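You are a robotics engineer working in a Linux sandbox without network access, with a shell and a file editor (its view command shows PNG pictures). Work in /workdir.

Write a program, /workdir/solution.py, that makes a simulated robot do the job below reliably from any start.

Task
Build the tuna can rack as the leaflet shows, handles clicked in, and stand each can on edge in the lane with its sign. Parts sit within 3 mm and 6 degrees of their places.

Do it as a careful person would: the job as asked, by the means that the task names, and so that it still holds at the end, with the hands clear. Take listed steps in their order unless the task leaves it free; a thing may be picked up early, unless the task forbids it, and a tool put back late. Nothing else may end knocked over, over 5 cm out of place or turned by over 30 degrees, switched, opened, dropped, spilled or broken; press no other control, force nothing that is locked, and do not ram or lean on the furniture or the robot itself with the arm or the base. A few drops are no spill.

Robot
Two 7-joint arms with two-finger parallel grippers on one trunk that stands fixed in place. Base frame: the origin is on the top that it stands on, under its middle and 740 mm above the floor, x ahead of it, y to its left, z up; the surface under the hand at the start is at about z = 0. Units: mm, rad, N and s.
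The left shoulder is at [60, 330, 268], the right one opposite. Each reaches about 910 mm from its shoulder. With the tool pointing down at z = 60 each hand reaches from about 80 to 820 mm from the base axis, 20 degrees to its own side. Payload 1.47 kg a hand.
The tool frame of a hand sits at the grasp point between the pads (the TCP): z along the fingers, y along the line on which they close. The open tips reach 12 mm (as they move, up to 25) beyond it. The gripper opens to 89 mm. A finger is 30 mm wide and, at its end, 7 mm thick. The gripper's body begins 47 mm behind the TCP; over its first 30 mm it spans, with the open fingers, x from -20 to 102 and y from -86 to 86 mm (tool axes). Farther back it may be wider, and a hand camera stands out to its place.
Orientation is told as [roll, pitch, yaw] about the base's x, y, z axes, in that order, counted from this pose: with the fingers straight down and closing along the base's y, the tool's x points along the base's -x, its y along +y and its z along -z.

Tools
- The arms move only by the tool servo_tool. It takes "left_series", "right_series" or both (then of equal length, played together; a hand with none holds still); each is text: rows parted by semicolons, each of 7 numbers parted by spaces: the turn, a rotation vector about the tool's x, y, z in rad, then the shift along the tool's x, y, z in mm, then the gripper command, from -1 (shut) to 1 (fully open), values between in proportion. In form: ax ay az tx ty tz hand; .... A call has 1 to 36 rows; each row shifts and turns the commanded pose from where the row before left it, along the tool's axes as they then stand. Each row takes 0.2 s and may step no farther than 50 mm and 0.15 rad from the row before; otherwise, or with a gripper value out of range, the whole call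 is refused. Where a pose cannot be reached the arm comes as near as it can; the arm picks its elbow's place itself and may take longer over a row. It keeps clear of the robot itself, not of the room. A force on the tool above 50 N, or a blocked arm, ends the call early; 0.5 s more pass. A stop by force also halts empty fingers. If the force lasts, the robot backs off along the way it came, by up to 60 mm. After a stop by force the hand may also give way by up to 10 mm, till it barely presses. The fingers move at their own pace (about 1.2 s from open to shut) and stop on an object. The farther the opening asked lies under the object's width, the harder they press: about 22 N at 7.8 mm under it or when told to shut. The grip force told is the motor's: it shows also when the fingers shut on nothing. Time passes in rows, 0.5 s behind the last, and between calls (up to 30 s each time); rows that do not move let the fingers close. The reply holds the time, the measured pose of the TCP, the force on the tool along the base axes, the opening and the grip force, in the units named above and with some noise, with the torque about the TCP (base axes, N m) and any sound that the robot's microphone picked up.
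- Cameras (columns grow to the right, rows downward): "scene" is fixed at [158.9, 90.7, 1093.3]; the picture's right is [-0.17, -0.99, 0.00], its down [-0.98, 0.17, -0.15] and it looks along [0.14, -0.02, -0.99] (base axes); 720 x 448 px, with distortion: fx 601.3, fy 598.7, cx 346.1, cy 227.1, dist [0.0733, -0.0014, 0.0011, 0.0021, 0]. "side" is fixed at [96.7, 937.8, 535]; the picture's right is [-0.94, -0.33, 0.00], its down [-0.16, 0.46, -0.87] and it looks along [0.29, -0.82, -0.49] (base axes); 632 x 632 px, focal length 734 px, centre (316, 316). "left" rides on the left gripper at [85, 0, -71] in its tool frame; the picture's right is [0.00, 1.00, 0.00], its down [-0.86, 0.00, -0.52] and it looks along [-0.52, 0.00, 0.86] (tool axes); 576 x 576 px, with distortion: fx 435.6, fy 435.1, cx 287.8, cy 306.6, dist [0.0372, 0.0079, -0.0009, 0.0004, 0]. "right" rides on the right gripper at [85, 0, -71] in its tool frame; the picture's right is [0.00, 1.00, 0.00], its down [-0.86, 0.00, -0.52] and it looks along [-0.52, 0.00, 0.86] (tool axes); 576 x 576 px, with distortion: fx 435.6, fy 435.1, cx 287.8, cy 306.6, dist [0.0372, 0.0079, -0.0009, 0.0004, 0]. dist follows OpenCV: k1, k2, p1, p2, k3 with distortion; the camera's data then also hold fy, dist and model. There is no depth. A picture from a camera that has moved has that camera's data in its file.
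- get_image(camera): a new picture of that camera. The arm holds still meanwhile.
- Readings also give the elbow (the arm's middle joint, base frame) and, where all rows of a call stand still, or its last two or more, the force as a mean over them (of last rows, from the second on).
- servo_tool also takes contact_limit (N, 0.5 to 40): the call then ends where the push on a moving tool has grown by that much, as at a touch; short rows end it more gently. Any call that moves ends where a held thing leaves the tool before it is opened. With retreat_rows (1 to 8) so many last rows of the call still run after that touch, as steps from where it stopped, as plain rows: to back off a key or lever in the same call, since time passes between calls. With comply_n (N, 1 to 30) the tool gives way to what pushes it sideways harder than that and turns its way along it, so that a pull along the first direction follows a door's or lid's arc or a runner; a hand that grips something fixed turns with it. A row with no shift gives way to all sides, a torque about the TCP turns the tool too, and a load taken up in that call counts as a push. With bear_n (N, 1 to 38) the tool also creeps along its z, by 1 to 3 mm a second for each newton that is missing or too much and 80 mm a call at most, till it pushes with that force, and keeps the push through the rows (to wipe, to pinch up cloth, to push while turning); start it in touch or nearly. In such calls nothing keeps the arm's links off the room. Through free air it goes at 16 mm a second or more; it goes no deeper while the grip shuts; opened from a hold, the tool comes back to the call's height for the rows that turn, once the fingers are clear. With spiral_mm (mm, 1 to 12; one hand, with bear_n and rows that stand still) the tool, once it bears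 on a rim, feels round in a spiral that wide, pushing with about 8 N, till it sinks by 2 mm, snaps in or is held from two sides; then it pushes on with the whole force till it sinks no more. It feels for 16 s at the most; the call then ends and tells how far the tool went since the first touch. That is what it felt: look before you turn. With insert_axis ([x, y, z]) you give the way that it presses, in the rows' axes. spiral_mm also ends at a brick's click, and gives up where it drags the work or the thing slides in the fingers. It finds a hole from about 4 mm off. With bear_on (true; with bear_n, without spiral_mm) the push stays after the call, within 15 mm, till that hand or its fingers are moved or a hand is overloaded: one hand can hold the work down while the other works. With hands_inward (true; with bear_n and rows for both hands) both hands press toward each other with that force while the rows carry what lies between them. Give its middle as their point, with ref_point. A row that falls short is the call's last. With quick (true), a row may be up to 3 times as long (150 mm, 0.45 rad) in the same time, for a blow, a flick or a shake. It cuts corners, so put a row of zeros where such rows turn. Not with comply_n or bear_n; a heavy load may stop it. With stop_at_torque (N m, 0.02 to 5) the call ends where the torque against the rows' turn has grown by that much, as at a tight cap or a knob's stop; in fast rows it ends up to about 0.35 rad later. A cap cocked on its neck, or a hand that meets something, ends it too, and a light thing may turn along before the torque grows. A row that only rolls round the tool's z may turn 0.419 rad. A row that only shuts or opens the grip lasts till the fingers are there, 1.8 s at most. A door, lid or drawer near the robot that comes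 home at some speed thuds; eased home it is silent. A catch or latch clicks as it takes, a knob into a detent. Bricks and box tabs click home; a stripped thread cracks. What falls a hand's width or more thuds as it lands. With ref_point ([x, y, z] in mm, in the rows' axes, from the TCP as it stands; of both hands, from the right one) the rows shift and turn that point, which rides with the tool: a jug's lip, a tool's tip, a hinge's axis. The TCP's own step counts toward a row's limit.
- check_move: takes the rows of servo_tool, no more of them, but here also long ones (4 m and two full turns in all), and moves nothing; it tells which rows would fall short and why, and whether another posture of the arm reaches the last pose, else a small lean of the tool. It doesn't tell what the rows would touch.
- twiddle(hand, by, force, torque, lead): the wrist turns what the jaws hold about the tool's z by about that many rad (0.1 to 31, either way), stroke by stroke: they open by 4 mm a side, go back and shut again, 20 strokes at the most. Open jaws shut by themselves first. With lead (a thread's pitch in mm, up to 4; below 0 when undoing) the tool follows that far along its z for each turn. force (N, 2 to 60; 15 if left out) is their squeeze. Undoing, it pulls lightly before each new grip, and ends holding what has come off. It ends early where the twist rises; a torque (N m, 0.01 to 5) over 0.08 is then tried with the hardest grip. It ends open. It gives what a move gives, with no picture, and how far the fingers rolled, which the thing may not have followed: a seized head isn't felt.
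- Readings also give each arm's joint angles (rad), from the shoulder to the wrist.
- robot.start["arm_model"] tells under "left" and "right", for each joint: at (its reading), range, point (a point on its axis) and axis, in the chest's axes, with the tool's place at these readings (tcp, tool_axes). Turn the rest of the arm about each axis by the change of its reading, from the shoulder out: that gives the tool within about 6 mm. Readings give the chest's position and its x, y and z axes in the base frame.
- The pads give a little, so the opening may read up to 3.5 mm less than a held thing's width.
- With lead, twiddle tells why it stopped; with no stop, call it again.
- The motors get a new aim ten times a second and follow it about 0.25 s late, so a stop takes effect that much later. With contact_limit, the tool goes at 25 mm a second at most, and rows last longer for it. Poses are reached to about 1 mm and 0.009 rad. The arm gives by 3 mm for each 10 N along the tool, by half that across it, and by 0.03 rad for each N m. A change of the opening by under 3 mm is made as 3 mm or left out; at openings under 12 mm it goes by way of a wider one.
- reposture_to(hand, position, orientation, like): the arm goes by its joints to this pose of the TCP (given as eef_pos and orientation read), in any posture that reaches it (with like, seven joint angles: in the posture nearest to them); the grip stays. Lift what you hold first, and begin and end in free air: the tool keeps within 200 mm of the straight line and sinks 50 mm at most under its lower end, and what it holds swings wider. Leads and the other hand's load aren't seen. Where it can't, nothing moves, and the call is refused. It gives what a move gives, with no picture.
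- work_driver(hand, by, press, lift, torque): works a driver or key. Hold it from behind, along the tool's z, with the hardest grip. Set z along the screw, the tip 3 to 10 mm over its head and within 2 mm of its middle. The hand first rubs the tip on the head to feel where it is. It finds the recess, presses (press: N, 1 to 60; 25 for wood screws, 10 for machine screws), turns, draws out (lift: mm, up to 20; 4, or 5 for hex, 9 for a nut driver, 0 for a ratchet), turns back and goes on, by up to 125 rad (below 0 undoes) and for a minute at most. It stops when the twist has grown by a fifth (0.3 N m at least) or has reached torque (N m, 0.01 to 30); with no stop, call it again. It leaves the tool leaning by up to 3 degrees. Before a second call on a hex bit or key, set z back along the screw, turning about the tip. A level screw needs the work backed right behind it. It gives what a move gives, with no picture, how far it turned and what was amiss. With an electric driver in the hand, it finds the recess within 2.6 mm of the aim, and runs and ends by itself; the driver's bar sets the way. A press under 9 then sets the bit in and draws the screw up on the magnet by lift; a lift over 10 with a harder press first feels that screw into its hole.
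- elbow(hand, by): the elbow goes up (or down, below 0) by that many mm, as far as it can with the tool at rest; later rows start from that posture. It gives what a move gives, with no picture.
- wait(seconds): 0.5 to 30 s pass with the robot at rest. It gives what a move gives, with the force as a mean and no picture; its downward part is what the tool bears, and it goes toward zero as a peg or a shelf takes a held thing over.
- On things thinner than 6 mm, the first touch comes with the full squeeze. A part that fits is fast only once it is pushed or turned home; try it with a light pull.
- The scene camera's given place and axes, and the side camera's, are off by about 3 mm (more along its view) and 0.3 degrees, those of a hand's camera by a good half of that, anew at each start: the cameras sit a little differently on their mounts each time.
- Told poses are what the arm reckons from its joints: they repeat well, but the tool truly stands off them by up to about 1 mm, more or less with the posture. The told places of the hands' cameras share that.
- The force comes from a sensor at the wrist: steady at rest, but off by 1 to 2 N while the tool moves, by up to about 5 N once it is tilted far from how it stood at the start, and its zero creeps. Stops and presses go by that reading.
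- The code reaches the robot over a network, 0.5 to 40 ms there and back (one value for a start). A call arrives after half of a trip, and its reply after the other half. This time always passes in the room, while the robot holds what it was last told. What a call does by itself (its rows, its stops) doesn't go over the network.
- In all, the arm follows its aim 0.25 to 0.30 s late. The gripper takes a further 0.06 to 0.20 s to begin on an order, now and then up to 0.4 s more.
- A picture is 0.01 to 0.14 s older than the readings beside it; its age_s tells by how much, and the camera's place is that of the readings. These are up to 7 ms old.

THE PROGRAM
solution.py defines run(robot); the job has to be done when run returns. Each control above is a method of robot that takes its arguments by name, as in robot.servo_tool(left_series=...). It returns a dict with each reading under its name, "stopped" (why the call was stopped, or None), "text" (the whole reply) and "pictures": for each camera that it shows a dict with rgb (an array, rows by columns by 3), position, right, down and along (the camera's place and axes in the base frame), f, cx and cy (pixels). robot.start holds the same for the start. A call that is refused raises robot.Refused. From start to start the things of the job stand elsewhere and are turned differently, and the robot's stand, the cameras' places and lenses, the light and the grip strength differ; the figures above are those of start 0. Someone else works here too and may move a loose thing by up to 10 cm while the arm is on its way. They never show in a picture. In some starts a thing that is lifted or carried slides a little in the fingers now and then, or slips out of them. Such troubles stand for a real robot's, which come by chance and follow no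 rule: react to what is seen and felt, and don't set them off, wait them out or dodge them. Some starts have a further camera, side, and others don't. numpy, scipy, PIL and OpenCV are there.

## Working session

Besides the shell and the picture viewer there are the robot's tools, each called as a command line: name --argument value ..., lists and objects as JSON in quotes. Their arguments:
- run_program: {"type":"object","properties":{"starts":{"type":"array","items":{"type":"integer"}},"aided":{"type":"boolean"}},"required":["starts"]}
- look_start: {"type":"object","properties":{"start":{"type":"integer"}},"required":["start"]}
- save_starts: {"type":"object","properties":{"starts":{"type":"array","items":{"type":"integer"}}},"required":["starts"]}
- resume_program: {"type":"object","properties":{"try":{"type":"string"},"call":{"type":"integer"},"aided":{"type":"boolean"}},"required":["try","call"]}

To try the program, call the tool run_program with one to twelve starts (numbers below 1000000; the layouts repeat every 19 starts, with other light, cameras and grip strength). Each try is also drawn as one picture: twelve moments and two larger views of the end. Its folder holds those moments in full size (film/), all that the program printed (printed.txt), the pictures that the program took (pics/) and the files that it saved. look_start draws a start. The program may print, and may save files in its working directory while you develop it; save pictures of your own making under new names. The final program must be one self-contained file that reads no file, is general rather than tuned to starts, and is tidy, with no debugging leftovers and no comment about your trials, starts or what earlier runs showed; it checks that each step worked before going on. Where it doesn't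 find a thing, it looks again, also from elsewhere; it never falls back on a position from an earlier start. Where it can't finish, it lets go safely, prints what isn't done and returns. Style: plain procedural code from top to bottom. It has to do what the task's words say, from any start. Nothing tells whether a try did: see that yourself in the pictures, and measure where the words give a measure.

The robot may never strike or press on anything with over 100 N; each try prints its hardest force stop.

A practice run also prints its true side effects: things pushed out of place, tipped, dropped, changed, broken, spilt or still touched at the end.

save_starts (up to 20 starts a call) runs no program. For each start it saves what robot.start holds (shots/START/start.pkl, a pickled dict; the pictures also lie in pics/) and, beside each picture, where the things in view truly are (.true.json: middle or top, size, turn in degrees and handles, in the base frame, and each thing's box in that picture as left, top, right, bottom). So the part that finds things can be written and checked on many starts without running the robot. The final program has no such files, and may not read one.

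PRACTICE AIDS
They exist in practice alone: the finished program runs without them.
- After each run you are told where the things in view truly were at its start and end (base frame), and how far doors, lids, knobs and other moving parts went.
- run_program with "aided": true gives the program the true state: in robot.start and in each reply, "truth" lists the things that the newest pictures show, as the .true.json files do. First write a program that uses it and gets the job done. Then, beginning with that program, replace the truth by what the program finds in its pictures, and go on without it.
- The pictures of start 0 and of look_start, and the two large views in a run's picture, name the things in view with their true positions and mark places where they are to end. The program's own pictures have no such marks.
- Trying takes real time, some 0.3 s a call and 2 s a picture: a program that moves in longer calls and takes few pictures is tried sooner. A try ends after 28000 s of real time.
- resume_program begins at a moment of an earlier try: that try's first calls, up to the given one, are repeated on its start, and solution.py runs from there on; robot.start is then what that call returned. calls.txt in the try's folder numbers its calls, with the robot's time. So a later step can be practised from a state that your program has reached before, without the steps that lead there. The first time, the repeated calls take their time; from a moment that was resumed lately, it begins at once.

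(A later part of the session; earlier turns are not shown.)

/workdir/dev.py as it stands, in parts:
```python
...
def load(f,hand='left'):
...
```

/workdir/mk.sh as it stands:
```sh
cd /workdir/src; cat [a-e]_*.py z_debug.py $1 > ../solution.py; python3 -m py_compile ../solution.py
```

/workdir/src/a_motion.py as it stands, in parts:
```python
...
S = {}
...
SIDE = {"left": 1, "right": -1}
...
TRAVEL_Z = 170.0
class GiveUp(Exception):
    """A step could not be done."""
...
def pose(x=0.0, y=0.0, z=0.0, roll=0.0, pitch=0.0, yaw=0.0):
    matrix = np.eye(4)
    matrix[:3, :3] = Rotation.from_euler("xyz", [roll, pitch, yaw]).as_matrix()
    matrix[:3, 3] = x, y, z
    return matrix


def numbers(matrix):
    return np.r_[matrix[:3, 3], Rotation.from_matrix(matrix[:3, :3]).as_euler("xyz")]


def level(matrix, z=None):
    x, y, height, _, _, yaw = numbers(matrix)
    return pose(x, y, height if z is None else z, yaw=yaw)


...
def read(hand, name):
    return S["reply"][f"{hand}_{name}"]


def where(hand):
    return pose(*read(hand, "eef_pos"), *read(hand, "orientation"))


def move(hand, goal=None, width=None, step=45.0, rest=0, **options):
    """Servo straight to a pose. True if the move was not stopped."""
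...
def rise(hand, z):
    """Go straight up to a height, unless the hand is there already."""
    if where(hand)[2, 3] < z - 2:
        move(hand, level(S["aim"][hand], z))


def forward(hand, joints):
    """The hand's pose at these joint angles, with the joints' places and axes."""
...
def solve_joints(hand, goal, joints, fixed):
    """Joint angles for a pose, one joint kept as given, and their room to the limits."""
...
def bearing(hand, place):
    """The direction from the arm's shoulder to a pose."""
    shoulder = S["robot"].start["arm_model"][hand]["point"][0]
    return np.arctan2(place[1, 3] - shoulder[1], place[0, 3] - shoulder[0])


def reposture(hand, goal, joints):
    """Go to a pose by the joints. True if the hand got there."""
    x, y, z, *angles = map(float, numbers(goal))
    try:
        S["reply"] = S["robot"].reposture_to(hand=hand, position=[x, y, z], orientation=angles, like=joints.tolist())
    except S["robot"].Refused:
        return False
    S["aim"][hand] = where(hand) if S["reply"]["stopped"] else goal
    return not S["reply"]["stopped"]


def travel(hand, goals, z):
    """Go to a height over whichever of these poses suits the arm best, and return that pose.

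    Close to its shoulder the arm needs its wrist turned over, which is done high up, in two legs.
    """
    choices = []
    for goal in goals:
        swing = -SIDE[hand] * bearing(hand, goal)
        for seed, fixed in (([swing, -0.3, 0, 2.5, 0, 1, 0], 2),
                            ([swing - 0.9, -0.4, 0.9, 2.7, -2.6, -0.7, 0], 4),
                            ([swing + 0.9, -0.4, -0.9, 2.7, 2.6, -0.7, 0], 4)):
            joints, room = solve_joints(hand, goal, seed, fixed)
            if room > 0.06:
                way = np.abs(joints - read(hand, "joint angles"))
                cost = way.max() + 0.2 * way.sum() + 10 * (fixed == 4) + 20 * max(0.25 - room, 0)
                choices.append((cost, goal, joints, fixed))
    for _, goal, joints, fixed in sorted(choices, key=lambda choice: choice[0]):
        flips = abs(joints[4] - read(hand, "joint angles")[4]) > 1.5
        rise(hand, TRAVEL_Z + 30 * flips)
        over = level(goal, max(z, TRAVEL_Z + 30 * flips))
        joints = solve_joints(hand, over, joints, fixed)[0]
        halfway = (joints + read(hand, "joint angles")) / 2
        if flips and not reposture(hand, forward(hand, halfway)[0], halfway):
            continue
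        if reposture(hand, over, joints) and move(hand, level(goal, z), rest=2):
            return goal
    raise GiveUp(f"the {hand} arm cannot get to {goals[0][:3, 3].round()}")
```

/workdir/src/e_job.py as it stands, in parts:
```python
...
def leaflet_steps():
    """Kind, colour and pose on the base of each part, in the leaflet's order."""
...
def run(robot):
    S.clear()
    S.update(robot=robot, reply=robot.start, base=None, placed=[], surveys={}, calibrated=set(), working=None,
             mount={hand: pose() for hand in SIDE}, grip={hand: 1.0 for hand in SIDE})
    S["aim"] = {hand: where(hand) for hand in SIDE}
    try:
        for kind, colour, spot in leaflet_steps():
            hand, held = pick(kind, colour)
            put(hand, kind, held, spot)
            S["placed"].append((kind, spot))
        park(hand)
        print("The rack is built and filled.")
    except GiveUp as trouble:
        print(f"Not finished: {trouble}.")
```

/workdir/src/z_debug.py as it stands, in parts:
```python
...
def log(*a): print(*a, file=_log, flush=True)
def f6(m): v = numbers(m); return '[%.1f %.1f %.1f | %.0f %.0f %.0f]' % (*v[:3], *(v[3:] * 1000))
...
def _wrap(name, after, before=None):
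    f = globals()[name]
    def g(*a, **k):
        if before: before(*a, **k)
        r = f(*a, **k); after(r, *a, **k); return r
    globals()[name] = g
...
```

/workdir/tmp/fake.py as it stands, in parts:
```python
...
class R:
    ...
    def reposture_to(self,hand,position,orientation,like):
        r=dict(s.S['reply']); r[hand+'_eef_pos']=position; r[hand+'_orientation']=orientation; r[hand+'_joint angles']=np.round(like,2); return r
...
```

View /workdir/start0/pics/000_scene.png

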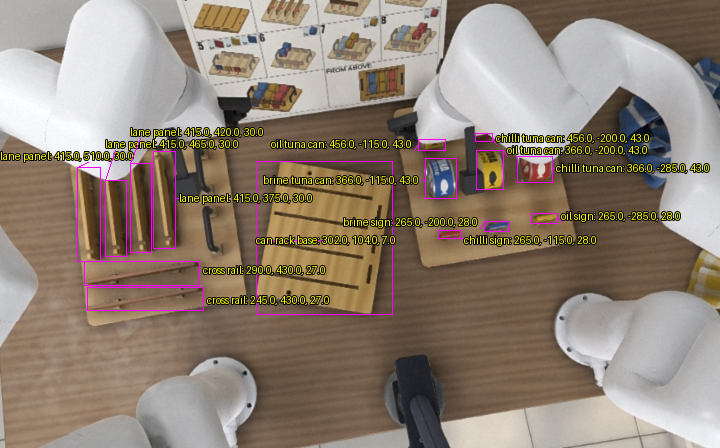

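```bash
cd /workdir; ls runs runs/010_start20 runs/010_start20/film | head -80; for s in 20 21 23 26; do echo == $s; grep -n -B3 -A2 FAILED runs/010_start$s/log.txt | tail -n 16 | cut -c1-170; done; cat tmp/flip.py; cat dev.py
```

```text
runs:
002_start1
003_start1
004_start1
005_start1
006_start1
007_start1
008_start23
008_start26
008_start29
009_start23
010_start20
010_start21
010_start23
010_start26

runs/010_start20:
calls.txt
film
film.png
log.txt
pics
printed.txt
solution.py
v001.pkl
v001.png
v002.pkl
v002.png
v003.pkl
v003.png
v004.pkl
v004.png
v005.pkl
v005.png
v006.pkl
v006.png
v007.pkl
v007.png
v008.pkl
v008.png
v009.pkl
v009.png
v010.pkl
v010.png
v011.pkl
v011.png
v012.pkl
v012.png
v013.pkl
v013.png
v014.pkl
v014.png
v015.pkl
v015.png
v016.pkl
v016.png
v017.pkl
v017.png

runs/010_start20/film:
00_0s.png
01_19s.png
02_35s.png
03_52s.png
04_63s.png
05_79s.png
06_90s.png
07_107s.png
08_121s.png
09_147s.png
10_163s.png
11_185s.png
== 20
151-   t158.0 l [194.9 422.0 48.1 | 2 -3 1569] off [-0.3 -0.0 0.1 | 2 -3 1] F -0.1 0.0 -0.1 T 0.0 0.0 0.0 w 5.9 23.3   
152-   t159.0 l [195.1 422.8 68.1 | 2 -2 1569] off [0.5 -0.2 0.1 | 2 -2 1] F -0.1 -0.3 -0.5 T 0.04 0.0 0.0 w 5.9 23.5   
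153-   t160.1 l [194.6 422.6 199.9 | 2 -3 1569] off [0.3 0.3 -0.1 | 2 -3 1] F 0.1 -0.3 -0.2 T 0.05 0.03 0.0 w 5.9 22.6   
154:   t160.1 l rp [479.6 220.0 380.0 | -999 -894 548] [0.707, -0.883, -0.71, 2.665, 2.585, -1.274, 1.958] FAILED None w 5.9 
155:   t160.1 l rp [482.9 214.5 379.2 | 1148 -558 -1894] [0.707, -0.883, -0.71, 2.665, 2.585, -1.274, 1.958] FAILED None w 5.9 
156-   t163.2 l rp [228.9 125.2 170.0 | 0 0 -1579] [2.409, -0.497, -1.201, 2.372, 2.599, -1.037, -0.026]  w 5.9 
157-   t164.5 l [228.7 125.4 98.4 | -1 2 -1578] off [-0.2 -0.2 0.3 | -1 2 1] F 0.1 0.0 -0.3 T 0.0 0.02 0.0 w 5.9 23.9   
--
177-   t182.4 l [239.2 436.7 47.5 | 0 -2 -1571] off [-0.1 -0.1 -0.5 | -0 -2 2] F 0.5 0.2 0.1 T -0.01 -0.03 0.0 w 5.9 23.2   
178-   t183.3 l [239.5 436.3 68.3 | 0 -2 -1571] off [0.3 0.2 0.3 | -0 -2 2] F 0.0 -0.1 -0.1 T 0.02 0.0 0.0 w 5.9 22.7   
179-   t184.5 l [238.5 436.9 199.9 | 0 -2 -1571] off [-0.3 -0.8 -0.1 | -0 -2 2] F -0.3 -0.2 -0.6 T 0.03 -0.02 -0.01 w 5.9 23.5   
180:   t184.5 l rp [569.7 303.3 366.4 | 540 1030 -2805] [0.672, -0.625, -0.815, 2.506, 2.656, -1.143, -1.395] FAILED None w 5.9 
181:   t184.5 l rp [566.5 311.0 365.1 | 1096 -260 -1703] [0.672, -0.625, -0.815, 2.506, 2.656, -1.143, -1.395] FAILED None w 5.9 
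182:   t184.5 l rp [372.2 195.0 821.9 | -2600 -182 1502] [0.672, -0.625, -0.815, 2.506, 2.656, -1.143, -1.395] FAILED None w 5.9 
183:   t184.5 l rp [365.2 182.3 826.8 | -2927 516 7] [0.672, -0.625, -0.815, 2.506, 2.656, -1.143, -1.395] FAILED None w 5.9 
== 21
148-   t158.9 l rp [194.6 398.7 200.0 | 0 0 1570] [0.75, -0.874, -0.644, 2.69, 2.637, -1.258, 2.042]  w 13.9 
--
160-  look v017 left pick rail
161-  found rail None [194.8 430.7 10.0 | 0 0 1570]
162-   t179.8 l rp [400.3 633.3 490.1 | -1355 658 2801] [-1.206, -0.768, 0.339, 2.48, -1.323, 0.098, 0.674]  w 88.3 
163:   t179.8 l rp [194.8 398.7 200.0 | 0 0 1570] [-1.206, -0.768, 0.339, 2.48, -1.323, 0.098, 0.674] FAILED None w 88.3 
164-   t182.8 l rp [350.6 593.2 631.2 | 1880 -583 -1054] [-0.182, -0.845, -0.166, 2.587, 0.653, -0.604, 1.382]  w 88.3 
165-   t185.8 l rp [194.8 398.7 200.0 | 0 0 1570] [0.749, -0.874, -0.644, 2.691, 2.637, -1.257, 2.04]  w 88.3 
--
172-   t192.8 l [195.6 424.6 47.7 | 4 4 1571] off [0.2 0.1 -0.3 | 4 4 3] F -0.2 -0.5 -0.2 T 0.05 -0.02 -0.01 w 6.0 27.4   
173-   t193.7 l [195.6 424.5 68.2 | 4 4 1572] off [0.1 0.1 0.2 | 4 4 4] F 0.0 0.0 -0.6 T -0.01 0.01 0.01 w 6.0 27.0   
174-   t194.9 l [195.3 424.5 199.6 | 2 2 1564] off [0.1 0.4 -0.4 | 2 2 -4] F -0.2 -0.3 -0.6 T 0.04 -0.05 -0.01 w 6.0 26.9   
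175:   t194.9 l rp [475.1 177.6 379.1 | 1107 -663 -1911] [0.702, -0.878, -0.721, 2.658, 2.583, -1.271, 1.937] FAILED None w 6.0 
176:   t194.9 l rp [470.7 180.6 379.8 | -1065 -785 550] [0.702, -0.878, -0.721, 2.658, 2.583, -1.271, 1.937] FAILED None w 6.0 
177:   t194.9 l rp [299.0 166.6 776.0 | 2550 -75 -2241] [0.702, -0.878, -0.721, 2.658, 2.583, -1.271, 1.937] FAILED None w 6.0 
178:   t194.9 l rp [302.5 180.3 772.0 | 3036 590 -704] [0.702, -0.878, -0.721, 2.658, 2.583, -1.271, 1.937] FAILED None w 6.0 
== 23
235-   t245.6 l [452.8 349.7 92.6 | 2 0 3139] off [0.5 -0.1 0.1 | 2 0 -4] F -0.4 0.2 -0.6 T -0.02 -0.06 -0.01 w 11.6 27.8   
236-   t246.8 l [453.1 349.9 199.2 | 2 -1 3139] off [0.2 -0.3 -0.8 | 2 -1 -4] F -0.6 -0.1 -0.5 T 0.02 -0.07 -0.01 w 12.0 28.2   
237-   t249.4 l rp [527.2 117.2 377.9 | -1031 -606 1034] [-0.182, -0.442, 0.424, 2.435, -1.281, -0.08, -0.812]  w 12.0 
238:   t249.4 l rp [180.2 154.3 200.0 | 0 0 -1701] [-0.182, -0.442, 0.424, 2.435, -1.281, -0.08, -0.812] FAILED None w 12.0 
239:   t249.4 l rp [180.2 154.3 170.0 | 0 0 1440] [-0.182, -0.442, 0.424, 2.435, -1.281, -0.08, -0.812] FAILED None w 12.0 
240-   t253.9 l rp [473.3 101.5 583.0 | 1886 1198 -1749] [0.995, -0.555, -0.188, 2.475, 0.635, -0.606, -0.335]  w 12.0 
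241:   t253.9 l rp [180.2 154.3 200.0 | 0 0 -1701] [0.995, -0.555, -0.188, 2.475, 0.635, -0.606, -0.335] FAILED None w 12.0 
== 26
159-   t171.6 l [179.0 405.4 47.7 | 1 2 1620] off [0.2 0.4 -0.3 | 1 2 -3] F -0.4 -0.1 0.1 T -0.03 0.02 0.05 w 5.9 27.1   
160-   t172.5 l [179.1 405.5 68.0 | 0 2 1620] off [0.3 0.3 0.0 | 0 2 -3] F 0.3 -0.1 -0.1 T 0.01 0.04 -0.01 w 5.9 27.0   
161-   t173.7 l [179.4 405.1 199.9 | 0 2 1618] off [-0.2 -0.0 -0.1 | 0 2 -5] F 0.0 0.1 -0.5 T -0.02 0.0 -0.02 w 5.9 27.2   
162:   t173.7 l rp [494.2 182.5 396.6 | 410 -1183 -979] [0.82, -1.019, -0.656, 2.738, 2.581, -1.353, 2.19] FAILED None w 5.9 
163:   t173.7 l rp [488.4 176.6 395.1 | 1215 132 -2182] [0.82, -1.019, -0.656, 2.738, 2.581, -1.353, 2.19] FAILED None w 5.9 
164:   t173.7 l rp [231.9 86.2 792.2 | 2837 452 -1555] [0.82, -1.019, -0.656, 2.738, 2.581, -1.353, 2.19] FAILED None w 5.9 
165:   t173.7 l rp [230.6 79.6 794.2 | -2658 247 179] [0.82, -1.019, -0.656, 2.738, 2.581, -1.353, 2.19] FAILED None w 5.9 
import sys,pickle,time; sys.path.insert(0,'/workdir')
import solution as s, numpy as np
from numpy.linalg import norm
class R:
    start=pickle.load(open('/workdir/shots/10/start.pkl','rb'))
r=R(); s.begin(r)
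def path(h,a,b,pr=False):
    a,b=np.array(a),np.array(b); P=[s.forward(h,a+(b-a)*t)[0] for t in np.linspace(0,1,21)]
    p=np.array([x[:3,3] for x in P]); d=p[-1]-p[0]
    t=np.clip((p-p[0])@d/(d@d+1e-9),0,1); dev=norm(p-p[0]-t[:,None]*d,axis=1).max()
    sh=np.array([60,330*s.SIDE[h]])
    if pr: print(p[::2].round())
    return f'dev {dev:.0f} sink {min(p[0,2],p[-1,2])-p[:,2].min():.0f} tilt {np.degrees(max(np.arccos(min(1,x[2,2])) for x in P)):.0f} rmin {norm(p[:,:2]-sh,axis=1).min():.0f} dq {np.abs(b-a).max():.1f}'
def opts(h,frm,x,y,yaw,z=220,j5=2.6):
    g=s.pose(x,y,z,yaw=yaw); sw=-s.SIDE[h]*s.bearing(h,g)
    for g in (g,g@s.HALF_TURN):
      for seed in([sw-.9,-.4,.9,2.7,-j5,-.7,0],[sw+.9,-.4,-.9,2.7,j5,-.7,0]):
        q,room=s.solve_joints(h,g,seed,4); print('  ',q.round(2),round(room,2),path(h,frm,q))
def normal(h,x,y,yaw,z=220):
    g=s.pose(x,y,z,yaw=yaw); return s.solve_joints(h,g,[-s.SIDE[h]*s.bearing(h,g),-.3,0,2.5,0,1,0],2)[0]
if __name__=='__main__':
  print('29 ok'); opts('left',normal('left',409.7,249,3.124),244,406,-1.588)
  print('26 refused'); opts('left',normal('left',397,295,-3.089),222,441,-1.518)
  print('29 refused'); opts('right',normal('right',275,-110,-1.107,300),215,-250,1.571)
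  print('23 ok'); opts('right',normal('right',265,-141,-1.571),265,-226,1.571)
import sys,pickle,glob,time,os
import cv2,numpy as np
_src=''.join(open(f).read() for f in sorted(glob.glob('/workdir/src/[a-e]_*.py')))
exec(compile(_src,'core','exec'))
np.set_printoptions(suppress=True,linewidth=200,precision=3)
S['mount']={'left':np.eye(4),'right':np.eye(4)}
def load(f,hand='left'):
    p=pickle.load(open(f+'.pkl','rb'))
    if isinstance(p,tuple):
        p=p[0]; c=pose(*p['position']); c[:3,:3]=np.array([p['right'],p['down'],p['along']]).T
        m=pose(85,0,-71); m[:3,:3]=np.array([[0,1,0],[-.8572,0,-.515],[-.515,0,.8572]]).T
        p['hand']=c@inv(m)@TOOL; p['width']=89
    else: p['rgb']=cv2.imread(f+'.png')[...,::-1].copy()
    v=make_view(hand,p,p['hand'],p['width'])
    if 'camera' in p: v['camera']=p['camera']; v['blocks']=p['blocks']
    return v
def draw(v,thing,place,sc=2,im=None,col=None):
    if im is None: im=cv2.resize(v['rgb'],None,fx=sc,fy=sc,interpolation=cv2.INTER_CUBIC)
    pts,px,ac,tr=find_edges(v,thing,place,2.5)
    uv=project(v,carry(place,pts)); r=np.abs(dot(uv-px,ac))
    for u,e,t in zip((uv+.5)*sc-.5,r,tr):
        c=col or ((0,255,0) if e<.9 and t>.4 else (255,0,0) if t>.4 else (0,128,255))
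        cv2.circle(im,(int(round(u[0])),int(round(u[1]))),1 if sc>1 else 0,c,-1)
    return im
def crop(v,im,place,size,sc=2,z=25):
    u=(project(v,carry(place,[0,0,z]))*sc).astype(int); h=size//2
    u=np.clip(u,h,im.shape[0]-h); return im[u[1]-h:u[1]+h,u[0]-h:u[0]+h]
def sheet(ims,cols,f='/workdir/tmp/m.png',rot=True):
    H=max(i.shape[0] for i in ims);W=max(i.shape[1] for i in ims)
    ims=[np.pad(i[::-1,::-1] if rot else i,((0,H-i.shape[0]),(0,W-i.shape[1]),(0,0))) for i in ims]
    while len(ims)%cols: ims.append(ims[0]*0)
    cv2.imwrite(f,np.vstack([np.hstack(ims[i:i+cols]) for i in range(0,len(ims),cols)])[...,::-1])
KIND=lambda n:'base' if 'base' in n else 'panel' if 'panel' in n else 'rail' if 'rail' in n else 'sign' if 'sign' in n else 'can' if 'tuna can' in n else None
def tpose(t): return pose(*t['centre'][:2],14 if 'base' in t['name'] else 10,yaw=np.radians(t['yaw']))
```

```bash
cd /workdir; python3 -c "
import pickle,numpy as np
np.set_printoptions(suppress=True,precision=2,linewidth=200)
s=pickle.load(open('shots/10/start.pkl','rb'))
m=s['arm_model']['left']
for k in m: print(k, np.array(m[k]))
"; tail -n 12 runs/010_start26/calls.txt | cut -c1-200; tail -n 12 runs/010_start23/calls.txt | cut -c1-200
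```

```text
at [ 1.08 -0.5  -0.42  2.14 -0.2   1.46 -2.41]
range [[-3.05  3.05]
 [-2.02  2.06]
 [-3.05  3.05]
 [-0.05  3.16]
 [-3.05  3.05]
 [-1.66  3.11]
 [-3.05  3.05]]
point [[ 60.  330.    0. ]
 [ 60.  330.    0. ]
 [ -6.6 453.5 257.2]
 [ 32.1 426.5 280.2]
 [302.6 205.9 318.8]
 [302.6 205.9 318.8]
 [359.3 155.4 221.8]]
axis [[ 0.    0.   -1.  ]
 [ 0.88  0.47  0.  ]
 [ 0.23 -0.42 -0.88]
 [ 0.64  0.75 -0.19]
 [-0.74  0.66  0.11]
 [ 0.66  0.75 -0.  ]
 [ 0.    0.    1.  ]]
slides [False False False False False False False]
tcp [359.3 155.4  72. ]
tool_axes [[-1. -0.  0.]
 [-0.  1. -0.]
 [ 0. -0. -1.]]
109 156.2 s servo_tool
110 160.1 s servo_tool
111 162.3 s reposture_to
112 164.6 s reposture_to
113 166.1 s servo_tool
114 166.1 s get_image
115 167.6 s servo_tool
116 168.4 s servo_tool
117 170.2 s servo_tool
118 171.6 s servo_tool
119 172.5 s servo_tool
120 173.7 s servo_tool
168 236.1 s servo_tool
169 238.1 s reposture_to
170 239.4 s servo_tool
171 239.4 s get_image
172 240.9 s servo_tool
173 241.6 s servo_tool
174 243.3 s servo_tool
175 244.7 s servo_tool
176 245.6 s servo_tool
177 246.8 s servo_tool
178 249.4 s reposture_to
179 253.9 s reposture_to
```

View /workdir/runs/010_start20/film.png

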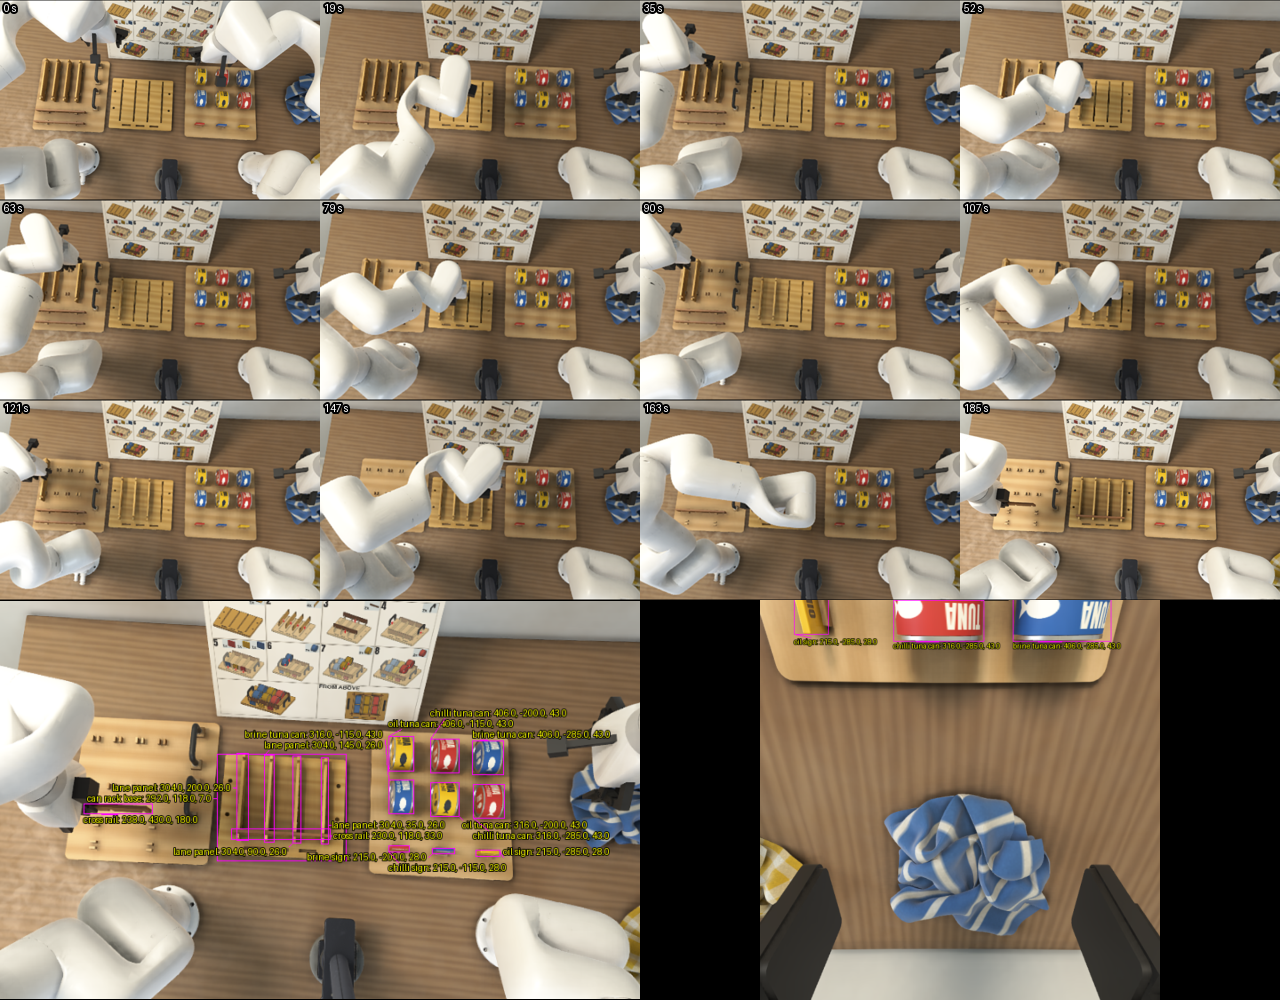

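```bash
cd /workdir; cat > src/ex6.py <<'EOF'

import pickle
class Wrap:
    def __init__(s, r):
        s.r = r; s.start = dict(r.start)
        if 'arm_model' not in s.start: print('no arm_model'); s.start['arm_model'] = pickle.load(open('/workdir/shots/10/start.pkl','rb'))['arm_model']
    def __getattr__(s, k): return getattr(s.r, k)
def begin(robot):
    S.clear(); robot = Wrap(robot)
    S.update(robot=robot, reply=robot.start, base=None, placed=[], surveys={}, calibrated=set(), working=None,
             mount={hand: pose() for hand in SIDE}, grip={hand: 1.0 for hand in SIDE})
    S["aim"] = {hand: where(hand) for hand in SIDE}
def rp(hand, q):
    g = forward(hand, q)[0]
    x, y, z, *a = map(float, numbers(g))
    try:
        S['reply'] = S['robot'].reposture_to(hand=hand, position=[x,y,z], orientation=a, like=list(map(float,q)))
        S['aim'][hand] = g
        print('ok', f6(g), q.round(2), read(hand,'joint angles'), S['reply']['time_s'], S['reply']['stopped']); return True
    except S['robot'].Refused as e:
        print('REF', f6(g), q.round(2), str(e)[:400]); return False
def run(robot):
    begin(robot); h = 'left'; S['grip'][h] = -1
    q0 = np.array(read(h, 'joint angles'))
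    g = pose(330, 150, 200, yaw=np.pi/2)
    q1, room = solve_joints(h, g, [-bearing(h, g), -.3, 0, 2.5, 0, 1, 0], 2)
    print(q0, q1, room)
    for n in (1, 2, 3, 4, 6, 10):
        if rp(h, q0 + (q1 - q0) / n):
            for i in range(2, n + 1):
                if not rp(h, q0 + (q1 - q0) * i / n): break
            break
EOF
sh mk.sh ex6.py
```

```text
(no output)
```

resume_program --try "010_start26" --call 120

```text
start 26: the program ran to its end; ended at 176 s after 4 calls; force stops 0; side effects: cr rail1 is still touched; picture: runs/011_start26/film.png
truly, at the start (base frame, mm): can rack base middle [260.0, 100.0, 7.0], turned -5.0 degrees; lane panel middle [343.0, 503.0, 30.0], turned 3.0 degrees; lane panel middle [346.0, 458.0, 30.0], turned 3.0 degrees; lane panel middle [348.0, 413.0, 30.0], turned 3.0 degrees; lane panel middle [351.0, 368.0, 30.0], turned 3.0 degrees; cross rail middle [223.0, 416.0, 27.0], turned -87.0 degrees; cross rail middle [178.0, 414.0, 27.0], turned -87.0 degrees; brine sign middle [220.0, -188.0, 28.0], turned -90.0 degrees; brine tuna can middle [411.0, -272.0, 43.0], turned -180.0 degrees; brine tuna can middle [321.0, -103.0, 43.0], turned -180.0 degrees; oil sign middle [220.0, -273.0, 28.0], turned -90.0 degrees; oil tuna can middle [411.0, -102.0, 43.0], turned -180.0 degrees; oil tuna can middle [321.0, -188.0, 43.0], turned -180.0 degrees; chilli sign middle [220.0, -103.0, 28.0], turned -90.0 degrees; chilli tuna can middle [411.0, -187.0, 43.0], turned -180.0 degrees; chilli tuna can middle [321.0, -273.0, 43.0], turned -180.0 degrees
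truly, at the end (base frame, mm): can rack base middle [260.0, 97.0, 7.0], turned -5.0 degrees; lane panel middle [343.0, 102.0, 26.0], turned -95.0 degrees; lane panel middle [289.0, 107.0, 26.0], turned -95.0 degrees; lane panel middle [179.0, 116.0, 26.0], turned -95.0 degrees; lane panel middle [234.0, 112.0, 26.0], turned -95.0 degrees; cross rail middle [223.0, 416.0, 27.0], turned -87.0 degrees; cross rail middle [475.0, 390.0, 324.0], turned 160.0 degrees; brine sign middle [220.0, -188.0, 28.0], turned -90.0 degrees; brine tuna can middle [411.0, -272.0, 43.0], turned -180.0 degrees; brine tuna can middle [321.0, -103.0, 43.0], turned -180.0 degrees; oil sign middle [220.0, -273.0, 28.0], turned -90.0 degrees; oil tuna can middle [411.0, -102.0, 43.0], turned -180.0 degrees; oil tuna can middle [321.0, -188.0, 43.0], turned -180.0 degrees; chilli sign middle [220.0, -103.0, 28.0], turned -90.0 degrees; chilli tuna can middle [411.0, -187.0, 43.0], turned -180.0 degrees; chilli tuna can middle [321.0, -273.0, 43.0], turned -180.0 degrees
[ 0.82  -1.019 -0.656  2.738  2.581 -1.353  2.19 ] [ 0.588 -0.472  0.     2.572 -0.     1.041 -0.983] 0.5867772819743822
REF [330.0 150.0 200.0 | -0 0 1571] [ 0.59 -0.47  0.    2.57 -0.    1.04 -0.98] it found no way there; nothing moved
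REF [500.4 267.7 391.7 | 1181 -470 -1764] [ 0.7  -0.75 -0.33  2.66  1.29 -0.16  0.6 ] it found no way there; nothing moved
ok [453.8 390.7 327.6 | 313 -1027 -342] [ 0.74 -0.84 -0.44  2.68  1.72 -0.55  1.13] [0.695, -0.819, -0.405, 2.683, 1.744, -0.52, 1.124] 175.9 None
REF [469.4 138.9 369.7 | 1008 328 -2558] [ 0.67 -0.65 -0.22  2.63  0.86  0.24  0.07] it found no way there; nothing moved
```

```bash
cd /workdir; python3 - <<'EOF'
s=open('src/ex6.py').read()
i=s.index("    for n in (1, 2, 3")
s=s[:i]+'''    def walk(a, b):
        t = 0
        while t < 1 - 1e-6:
            for d in (1, .5, .33, .25, .17, .12, .08, .04):
                u = min(1, t + d)
                print('%.2f->%.2f' % (t, u), end=' ')
                if rp(h, a + (b - a) * u): t = u; break
            else: return False
        return True
    walk(q0, q1); print('back'); walk(q1, q0)
    print('empty'); move(h, width=30); walk(q0, q1); print('back'); walk(q1, q0)
'''
s=s.replace("print('ok', f6(g), q.round(2), read(hand,'joint angles'), S['reply']['time_s'], S['reply']['stopped'])","print('ok', f6(g), np.round(read(hand,'joint angles'),2), S['reply']['time_s'], S['reply']['stopped'] or '')").replace("print('REF', f6(g), q.round(2), str(e)[:400])","print('REF', '' if 'found no way' in str(e) else str(e))")
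open('src/ex6.py','w').write(s)
EOF
sh mk.sh ex6.py
```

```text
(no output)
```

resume_program --try "010_start26" --call 120

```text
start 26: the program ran to its end; ended at 200 s after 36 calls; force stops 0; side effects: none; picture: runs/012_start26/film.png
truly, at the start (base frame, mm): can rack base middle [260.0, 100.0, 7.0], turned -5.0 degrees; lane panel middle [343.0, 503.0, 30.0], turned 3.0 degrees; lane panel middle [346.0, 458.0, 30.0], turned 3.0 degrees; lane panel middle [348.0, 413.0, 30.0], turned 3.0 degrees; lane panel middle [351.0, 368.0, 30.0], turned 3.0 degrees; cross rail middle [223.0, 416.0, 27.0], turned -87.0 degrees; cross rail middle [178.0, 414.0, 27.0], turned -87.0 degrees; brine sign middle [220.0, -188.0, 28.0], turned -90.0 degrees; brine tuna can middle [411.0, -272.0, 43.0], turned -180.0 degrees; brine tuna can middle [321.0, -103.0, 43.0], turned -180.0 degrees; oil sign middle [220.0, -273.0, 28.0], turned -90.0 degrees; oil tuna can middle [411.0, -102.0, 43.0], turned -180.0 degrees; oil tuna can middle [321.0, -188.0, 43.0], turned -180.0 degrees; chilli sign middle [220.0, -103.0, 28.0], turned -90.0 degrees; chilli tuna can middle [411.0, -187.0, 43.0], turned -180.0 degrees; chilli tuna can middle [321.0, -273.0, 43.0], turned -180.0 degrees
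truly, at the end (base frame, mm): can rack base middle [260.0, 97.0, 7.0], turned -5.0 degrees; lane panel middle [343.0, 102.0, 26.0], turned -95.0 degrees; lane panel middle [289.0, 107.0, 26.0], turned -95.0 degrees; lane panel middle [179.0, 116.0, 26.0], turned -95.0 degrees; lane panel middle [234.0, 112.0, 26.0], turned -95.0 degrees; cross rail middle [223.0, 416.0, 27.0], turned -87.0 degrees; cross rail middle [178.0, 413.0, 27.0], turned -86.0 degrees; brine sign middle [220.0, -188.0, 28.0], turned -90.0 degrees; brine tuna can middle [411.0, -272.0, 43.0], turned -180.0 degrees; brine tuna can middle [321.0, -103.0, 43.0], turned -180.0 degrees; oil sign middle [220.0, -273.0, 28.0], turned -90.0 degrees; oil tuna can middle [411.0, -102.0, 43.0], turned -180.0 degrees; oil tuna can middle [321.0, -188.0, 43.0], turned -180.0 degrees; chilli sign middle [220.0, -103.0, 28.0], turned -90.0 degrees; chilli tuna can middle [411.0, -187.0, 43.0], turned -180.0 degrees; chilli tuna can middle [321.0, -273.0, 43.0], turned -180.0 degrees
[ 0.82  -1.019 -0.656  2.738  2.581 -1.353  2.19 ] [ 0.588 -0.472  0.     2.572 -0.     1.041 -0.983] 0.5867772819743822
0.00->1.00 REF 
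0.00->0.50 REF 
0.00->0.33 ok [452.0 392.5 325.7 | 282 -1026 -300] [ 0.7  -0.82 -0.41  2.68  1.75 -0.53  1.14] 175.9 
0.33->1.00 REF 
0.33->0.83 REF 
0.33->0.66 REF 
0.33->0.58 REF 
0.33->0.50 REF 
0.33->0.45 REF 
0.33->0.41 ok [485.6 340.7 365.6 | 923 -882 -1193] [ 0.67 -0.78 -0.35  2.67  1.54 -0.34  0.89] 177.1 
0.41->1.00 REF 
0.41->0.91 REF 
0.41->0.74 REF 
0.41->0.66 REF 
0.41->0.58 REF 
0.41->0.53 ok [500.0 242.2 394.6 | 1198 -316 -1904] [ 0.72 -0.73 -0.32  2.65  1.19 -0.1   0.53] 178.3 
0.53->1.00 ok [330.0 150.0 200.0 | -0 0 1571] [ 0.61 -0.48 -0.03  2.57 -0.01  1.04 -0.98] 181.9 
back
0.00->1.00 REF 
0.00->0.50 REF 
0.00->0.33 ok [468.2 136.9 368.4 | 997 341 -2577] [ 0.66 -0.65 -0.21  2.62  0.87  0.25  0.05] 184.3 
0.33->1.00 REF 
0.33->0.83 REF 
0.33->0.66 REF 
0.33->0.58 REF 
0.33->0.50 ok [500.4 267.7 391.7 | 1181 -470 -1764] [ 0.74 -0.75 -0.35  2.66  1.29 -0.18  0.59] 186.1 
0.50->1.00 REF 
0.50->1.00 REF 
0.50->0.83 REF 
0.50->0.75 REF 
0.50->0.67 REF 
0.50->0.62 REF 
0.50->0.58 ok [488.4 333.1 369.7 | 973 -844 -1276] [ 0.67 -0.77 -0.34  2.67  1.51 -0.31  0.86] 187.4 
0.58->1.00 ok [179.4 405.2 200.1 | 1 -0 1618] [ 0.73 -0.96 -0.63  2.73  2.62 -1.31  2.1 ] 190.3 
empty
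0.00->1.00 ok [330.0 150.0 200.0 | -0 0 1571] [ 0.57 -0.47  0.01  2.57  0.01  1.04 -1.  ] 196.1 
back
0.00->1.00 ok [179.4 405.2 200.1 | 1 -0 1618] [ 0.73 -0.96 -0.63  2.73  2.62 -1.31  2.1 ] 200.5
```

View /workdir/start0/pics/000_side.png

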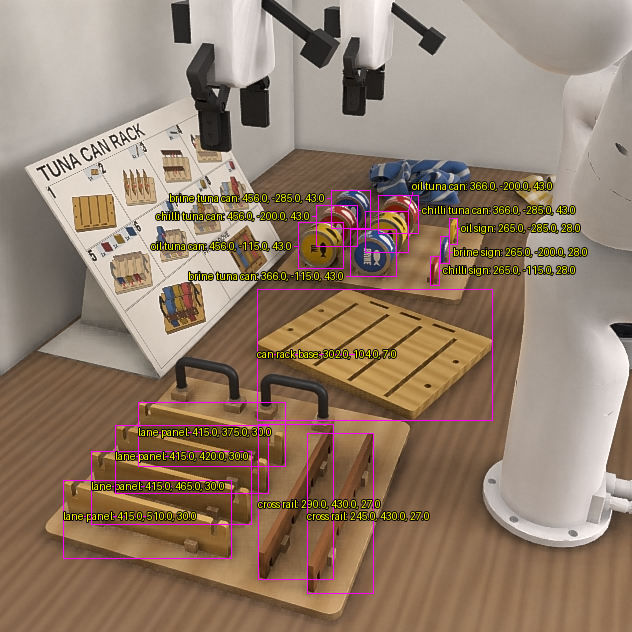

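```bash
cd /workdir; python3 - <<'EOF'
s=open('src/a_motion.py').read()
i=s.index("def reposture(")
s=s[:i]+'''def reposture(hand, goal, joints):
    """Go to a pose by the joints, in shorter legs where the arm finds no way. True if the hand got there."""
    start, done = np.array(read(hand, "joint angles")), 0.0
    while done < 1:
        for leg in (1, 0.5, 0.33, 0.2, 0.12, 0.08, 0.04):
            share = min(done + leg, 1)
            via = start + (joints - start) * share
            place = goal if share == 1 else forward(hand, via)[0]
            x, y, z, *angles = map(float, numbers(place))
            try:
                S["reply"] = S["robot"].reposture_to(hand=hand, position=[x, y, z], orientation=angles,
                                                     like=via.tolist())
                break
            except S["robot"].Refused:
                pass
        else:
            return False
        if S["reply"]["stopped"]:
            S["aim"][hand] = where(hand)
            return False
        S["aim"][hand], done = place, share
    return True


def travel(hand, goals, z):
    """Go to a height over whichever of these poses suits the arm best, and return that pose.

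    Close to its shoulder the arm needs its wrist turned over; with a load it avoids changing that.
    """
    loaded = read(hand, "finger_force") > 8
    choices = []
    for goal in goals:
        swing = -SIDE[hand] * bearing(hand, goal)
        for seed, fixed in (([swing, -0.3, 0, 2.5, 0, 1, 0], 2),
                            ([swing - 0.9, -0.4, 0.9, 2.7, -2.6, -0.7, 0], 4),
                            ([swing + 0.9, -0.4, -0.9, 2.7, 2.6, -0.7, 0], 4)):
            joints, room = solve_joints(hand, goal, seed, fixed)
            way = np.abs(joints - read(hand, "joint angles"))
            if room > 0.06 and way[4] < 4:
                flips = way[4] > 1.5
                cost = way.max() + 0.2 * way.sum() + 20 * max(0.25 - room, 0) + 10 * (flips if loaded else fixed == 4)
                choices.append((cost, goal, joints, fixed, TRAVEL_Z + 30 * flips))
    for _, goal, joints, fixed, height in sorted(choices, key=lambda choice: choice[0]):
        rise(hand, height)
        over = level(goal, max(z, height))
        if reposture(hand, over, solve_joints(hand, over, joints, fixed)[0]) and move(hand, level(goal, z), rest=2):
            return goal
    raise GiveUp(f"the {hand} arm cannot get to {goals[0][:3, 3].round()}")
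'''
open('src/a_motion.py','w').write(s)
s=open('src/e_job.py').read()
s=s.replace('''def run(robot):
    S.clear()''','''def begin(robot):
    S.clear()''').replace('''    try:
        for kind, colour, spot in leaflet_steps():''','''

def run(robot):
    begin(robot)
    try:
        for kind, colour, spot in leaflet_steps()[len(S["placed"]):]:''')
open('src/e_job.py','w').write(s)
s=open('src/z_debug.py').read()
s+='''
class _Robot:
    def __init__(s, r):
        s.r, s.start, s.Refused = r, r.start, r.Refused
    def __getattr__(s, k):
        def call(**a):
            r = getattr(s.r, k)(**a); D['calls'] = D.get('calls', 0) + 1; return r
        return call
def _save(*a):
    n = len(S['placed']); log('STATE', n, 'after call', D.get('calls', 0))
    pickle.dump(({k: v for k, v in S.items() if k not in ('robot', 'reply', 'surveys')}, D.get('calls', 0)), open(f'state{n}.pkl', 'wb'))
_wrap('pick', lambda *a: None, _save)
def _begun(r, robot):
    S['robot'] = _Robot(robot)
    if 'RESUME' in globals():
        st, D['calls'] = pickle.load(open('/workdir/runs/%s/state%d.pkl' % RESUME, 'rb')); S.update(st)
_wrap('begin', _begun)
'''
open('src/z_debug.py','w').write(s)
EOF
sh mk.sh
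```

```text
(no output)
```

run_program --starts '[20,21,23,26]' --aided true

```text
start 20: the program ran to its end; ended at 401 s after 320 calls; force stops 0; side effects: none; picture: runs/013_start20/film.png
truly, at the start (base frame, mm): can rack base middle [288.0, 117.0, 7.0], turned -90.0 degrees; lane panel middle [365.0, 510.0, 30.0], turned 0.0 degrees; lane panel middle [365.0, 465.0, 30.0], turned 0.0 degrees; lane panel middle [365.0, 420.0, 30.0], turned 0.0 degrees; lane panel middle [365.0, 375.0, 30.0], turned 0.0 degrees; cross rail middle [240.0, 430.0, 27.0], turned -90.0 degrees; cross rail middle [195.0, 430.0, 27.0], turned -90.0 degrees; brine sign middle [215.0, -200.0, 28.0], turned -90.0 degrees; brine tuna can middle [406.0, -285.0, 43.0], turned 180.0 degrees; brine tuna can middle [316.0, -115.0, 43.0], turned -180.0 degrees; oil sign middle [215.0, -285.0, 28.0], turned -90.0 degrees; oil tuna can middle [406.0, -115.0, 43.0], turned 180.0 degrees; oil tuna can middle [316.0, -200.0, 43.0], turned -180.0 degrees; chilli sign middle [215.0, -115.0, 28.0], turned -90.0 degrees; chilli tuna can middle [406.0, -200.0, 43.0], turned 180.0 degrees; chilli tuna can middle [316.0, -285.0, 43.0], turned -180.0 degrees
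truly, at the end (base frame, mm): can rack base middle [292.0, 116.0, 7.0], turned -90.0 degrees; lane panel middle [304.0, 33.0, 26.0], turned 0.0 degrees; lane panel middle [304.0, 88.0, 26.0], turned 0.0 degrees; lane panel middle [304.0, 143.0, 26.0], turned 0.0 degrees; lane panel middle [304.0, 199.0, 26.0], turned 0.0 degrees; cross rail middle [378.0, 116.0, 33.0], turned 90.0 degrees; cross rail middle [230.0, 116.0, 33.0], turned 90.0 degrees; brine sign middle [202.0, 171.0, 23.0], turned -90.0 degrees; brine tuna can middle [406.0, -285.0, 43.0], turned -180.0 degrees; brine tuna can middle [316.0, -115.0, 43.0], turned -180.0 degrees; oil sign middle [215.0, -285.0, 28.0], turned -90.0 degrees; oil tuna can middle [406.0, -115.0, 43.0], turned -180.0 degrees; oil tuna can middle [316.0, -200.0, 43.0], turned -180.0 degrees; chilli sign middle [215.0, -115.0, 28.0], turned -90.0 degrees; chilli tuna can middle [406.0, -200.0, 43.0], turned -180.0 degrees; chilli tuna can middle [316.0, -285.0, 43.0], turned -180.0 degrees
Not finished: the right arm cannot get to [ 216. -285.   51.].

start 21: the program ran to its end; ended at 376 s after 253 calls; force stops 0; side effects: cr handle1 is still touched; picture: runs/013_start21/film.png
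truly, at the start (base frame, mm): can rack base middle [246.0, 87.0, 7.0], turned -86.0 degrees; lane panel middle [365.0, 510.0, 30.0], turned 0.0 degrees; lane panel middle [365.0, 465.0, 30.0], turned 0.0 degrees; lane panel middle [365.0, 420.0, 30.0], turned 0.0 degrees; lane panel middle [365.0, 375.0, 30.0], turned 0.0 degrees; cross rail middle [240.0, 430.0, 27.0], turned -90.0 degrees; cross rail middle [195.0, 430.0, 27.0], turned -90.0 degrees; brine sign middle [215.0, -200.0, 28.0], turned -90.0 degrees; brine tuna can middle [406.0, -285.0, 43.0], turned 180.0 degrees; brine tuna can middle [316.0, -115.0, 43.0], turned -180.0 degrees; oil sign middle [215.0, -285.0, 28.0], turned -90.0 degrees; oil tuna can middle [406.0, -115.0, 43.0], turned 180.0 degrees; oil tuna can middle [316.0, -200.0, 43.0], turned -180.0 degrees; chilli sign middle [215.0, -115.0, 28.0], turned -90.0 degrees; chilli tuna can middle [406.0, -200.0, 43.0], turned 180.0 degrees; chilli tuna can middle [316.0, -285.0, 43.0], turned -180.0 degrees
truly, at the end (base frame, mm): can rack base middle [246.0, 89.0, 7.0], turned -87.0 degrees; lane panel middle [262.0, 23.0, 17.0], turned -177.0 degrees; lane panel middle [260.0, 62.0, 26.0], turned 3.0 degrees; lane panel middle [254.0, 172.0, 26.0], turned 3.0 degrees; lane panel middle [257.0, 117.0, 26.0], turned 3.0 degrees; cross rail middle [332.0, 94.0, 35.0], turned -87.0 degrees; cross rail middle [185.0, 86.0, 35.0], turned 93.0 degrees; brine sign middle [215.0, -200.0, 28.0], turned -90.0 degrees; brine tuna can middle [406.0, -285.0, 43.0], turned 180.0 degrees; brine tuna can middle [316.0, -115.0, 43.0], turned -180.0 degrees; oil sign middle [215.0, -285.0, 28.0], turned -90.0 degrees; oil tuna can middle [406.0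, -115.0, 43.0], turned 180.0 degrees; oil tuna can middle [316.0, -200.0, 43.0], turned -180.0 degrees; chilli sign middle [215.0, -115.0, 28.0], turned -90.0 degrees; chilli tuna can middle [406.0, -200.0, 43.0], turned 180.0 degrees; chilli tuna can middle [316.0, -285.0, 43.0], turned -180.0 degrees
Not finished: the handle does not go in.

start 23: the program ran to its end; ended at 245 s after 202 calls; force stops 0; side effects: cr panel2 is still touched; picture: runs/013_start23/film.png
truly, at the start (base frame, mm): can rack base middle [293.0, 156.0, 7.0], turned 171.0 degrees; lane panel middle [415.0, 560.0, 30.0], turned 0.0 degrees; lane panel middle [415.0, 515.0, 30.0], turned 0.0 degrees; lane panel middle [415.0, 470.0, 30.0], turned 0.0 degrees; lane panel middle [415.0, 425.0, 30.0], turned 0.0 degrees; cross rail middle [290.0, 480.0, 27.0], turned -90.0 degrees; cross rail middle [245.0, 480.0, 27.0], turned -90.0 degrees; brine sign middle [265.0, -141.0, 28.0], turned -90.0 degrees; brine tuna can middle [456.0, -225.0, 43.0], turned -180.0 degrees; brine tuna can middle [365.0, -55.0, 43.0], turned -180.0 degrees; oil sign middle [265.0, -226.0, 28.0], turned -90.0 degrees; oil tuna can middle [455.0, -55.0, 43.0], turned -180.0 degrees; oil tuna can middle [366.0, -140.0, 43.0], turned -180.0 degrees; chilli sign middle [264.0, -56.0, 28.0], turned -90.0 degrees; chilli tuna can middle [456.0, -140.0, 43.0], turned -180.0 degrees; chilli tuna can middle [366.0, -225.0, 43.0], turned -180.0 degrees
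truly, at the end (base frame, mm): can rack base middle [290.0, 150.0, 7.0], turned 172.0 degrees; lane panel middle [370.0, 127.0, 26.0], turned -98.0 degrees; lane panel middle [415.0, 515.0, 30.0], turned 0.0 degrees; lane panel middle [264.0, 143.0, 41.0], turned -98.0 degrees; lane panel middle [316.0, 134.0, 26.0], turned -98.0 degrees; cross rail middle [290.0, 480.0, 27.0], turned -90.0 degrees; cross rail middle [245.0, 480.0, 27.0], turned -90.0 degrees; brine sign middle [265.0, -141.0, 28.0], turned -90.0 degrees; brine tuna can middle [456.0, -225.0, 43.0], turned -180.0 degrees; brine tuna can middle [365.0, -55.0, 43.0], turned -180.0 degrees; oil sign middle [265.0, -226.0, 28.0], turned -90.0 degrees; oil tuna can middle [455.0, -55.0, 43.0], turned -180.0 degrees; oil tuna can middle [366.0, -140.0, 43.0], turned -180.0 degrees; chilli sign middle [264.0, -56.0, 28.0], turned -90.0 degrees; chilli tuna can middle [456.0, -140.0, 43.0], turned -180.0 degrees; chilli tuna can middle [366.0, -225.0, 43.0], turned -180.0 degrees
Not finished: the panel does not go in.

start 26: the program ran to its end; ended at 596 s after 427 calls; force stops 0; side effects: cr sign brine is still touched; picture: runs/013_start26/film.png
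truly, at the start (base frame, mm): can rack base middle [260.0, 100.0, 7.0], turned -5.0 degrees; lane panel middle [343.0, 503.0, 30.0], turned 3.0 degrees; lane panel middle [346.0, 458.0, 30.0], turned 3.0 degrees; lane panel middle [348.0, 413.0, 30.0], turned 3.0 degrees; lane panel middle [351.0, 368.0, 30.0], turned 3.0 degrees; cross rail middle [223.0, 416.0, 27.0], turned -87.0 degrees; cross rail middle [178.0, 414.0, 27.0], turned -87.0 degrees; brine sign middle [220.0, -188.0, 28.0], turned -90.0 degrees; brine tuna can middle [411.0, -272.0, 43.0], turned -180.0 degrees; brine tuna can middle [321.0, -103.0, 43.0], turned -180.0 degrees; oil sign middle [220.0, -273.0, 28.0], turned -90.0 degrees; oil tuna can middle [411.0, -102.0, 43.0], turned -180.0 degrees; oil tuna can middle [321.0, -188.0, 43.0], turned -180.0 degrees; chilli sign middle [220.0, -103.0, 28.0], turned -90.0 degrees; chilli tuna can middle [411.0, -187.0, 43.0], turned -180.0 degrees; chilli tuna can middle [321.0, -273.0, 43.0], turned -180.0 degrees
truly, at the end (base frame, mm): can rack base middle [264.0, 97.0, 7.0], turned -5.0 degrees; lane panel middle [347.0, 101.0, 26.0], turned -95.0 degrees; lane panel middle [293.0, 106.0, 26.0], turned -95.0 degrees; lane panel middle [183.0, 117.0, 26.0], turned -95.0 degrees; lane panel middle [238.0, 111.0, 26.0], turned -95.0 degrees; cross rail middle [272.0, 182.0, 33.0], turned 175.0 degrees; cross rail middle [258.0, 36.0, 33.0], turned -5.0 degrees; brine sign middle [201.0, 12.0, 26.0], turned -5.0 degrees; brine tuna can middle [411.0, -272.0, 43.0], turned -180.0 degrees; brine tuna can middle [321.0, -103.0, 43.0], turned -180.0 degrees; oil sign middle [220.0, -273.0, 28.0], turned -90.0 degrees; oil tuna can middle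 [411.0, -102.0, 43.0], turned -180.0 degrees; oil tuna can middle [321.0, -188.0, 43.0], turned -180.0 degrees; chilli sign middle [220.0, -103.0, 28.0], turned -90.0 degrees; chilli tuna can middle [411.0, -187.0, 43.0], turned -180.0 degrees; chilli tuna can middle [321.0, -273.0, 43.0], turned -180.0 degrees
Not finished: the sign does not go in.
```

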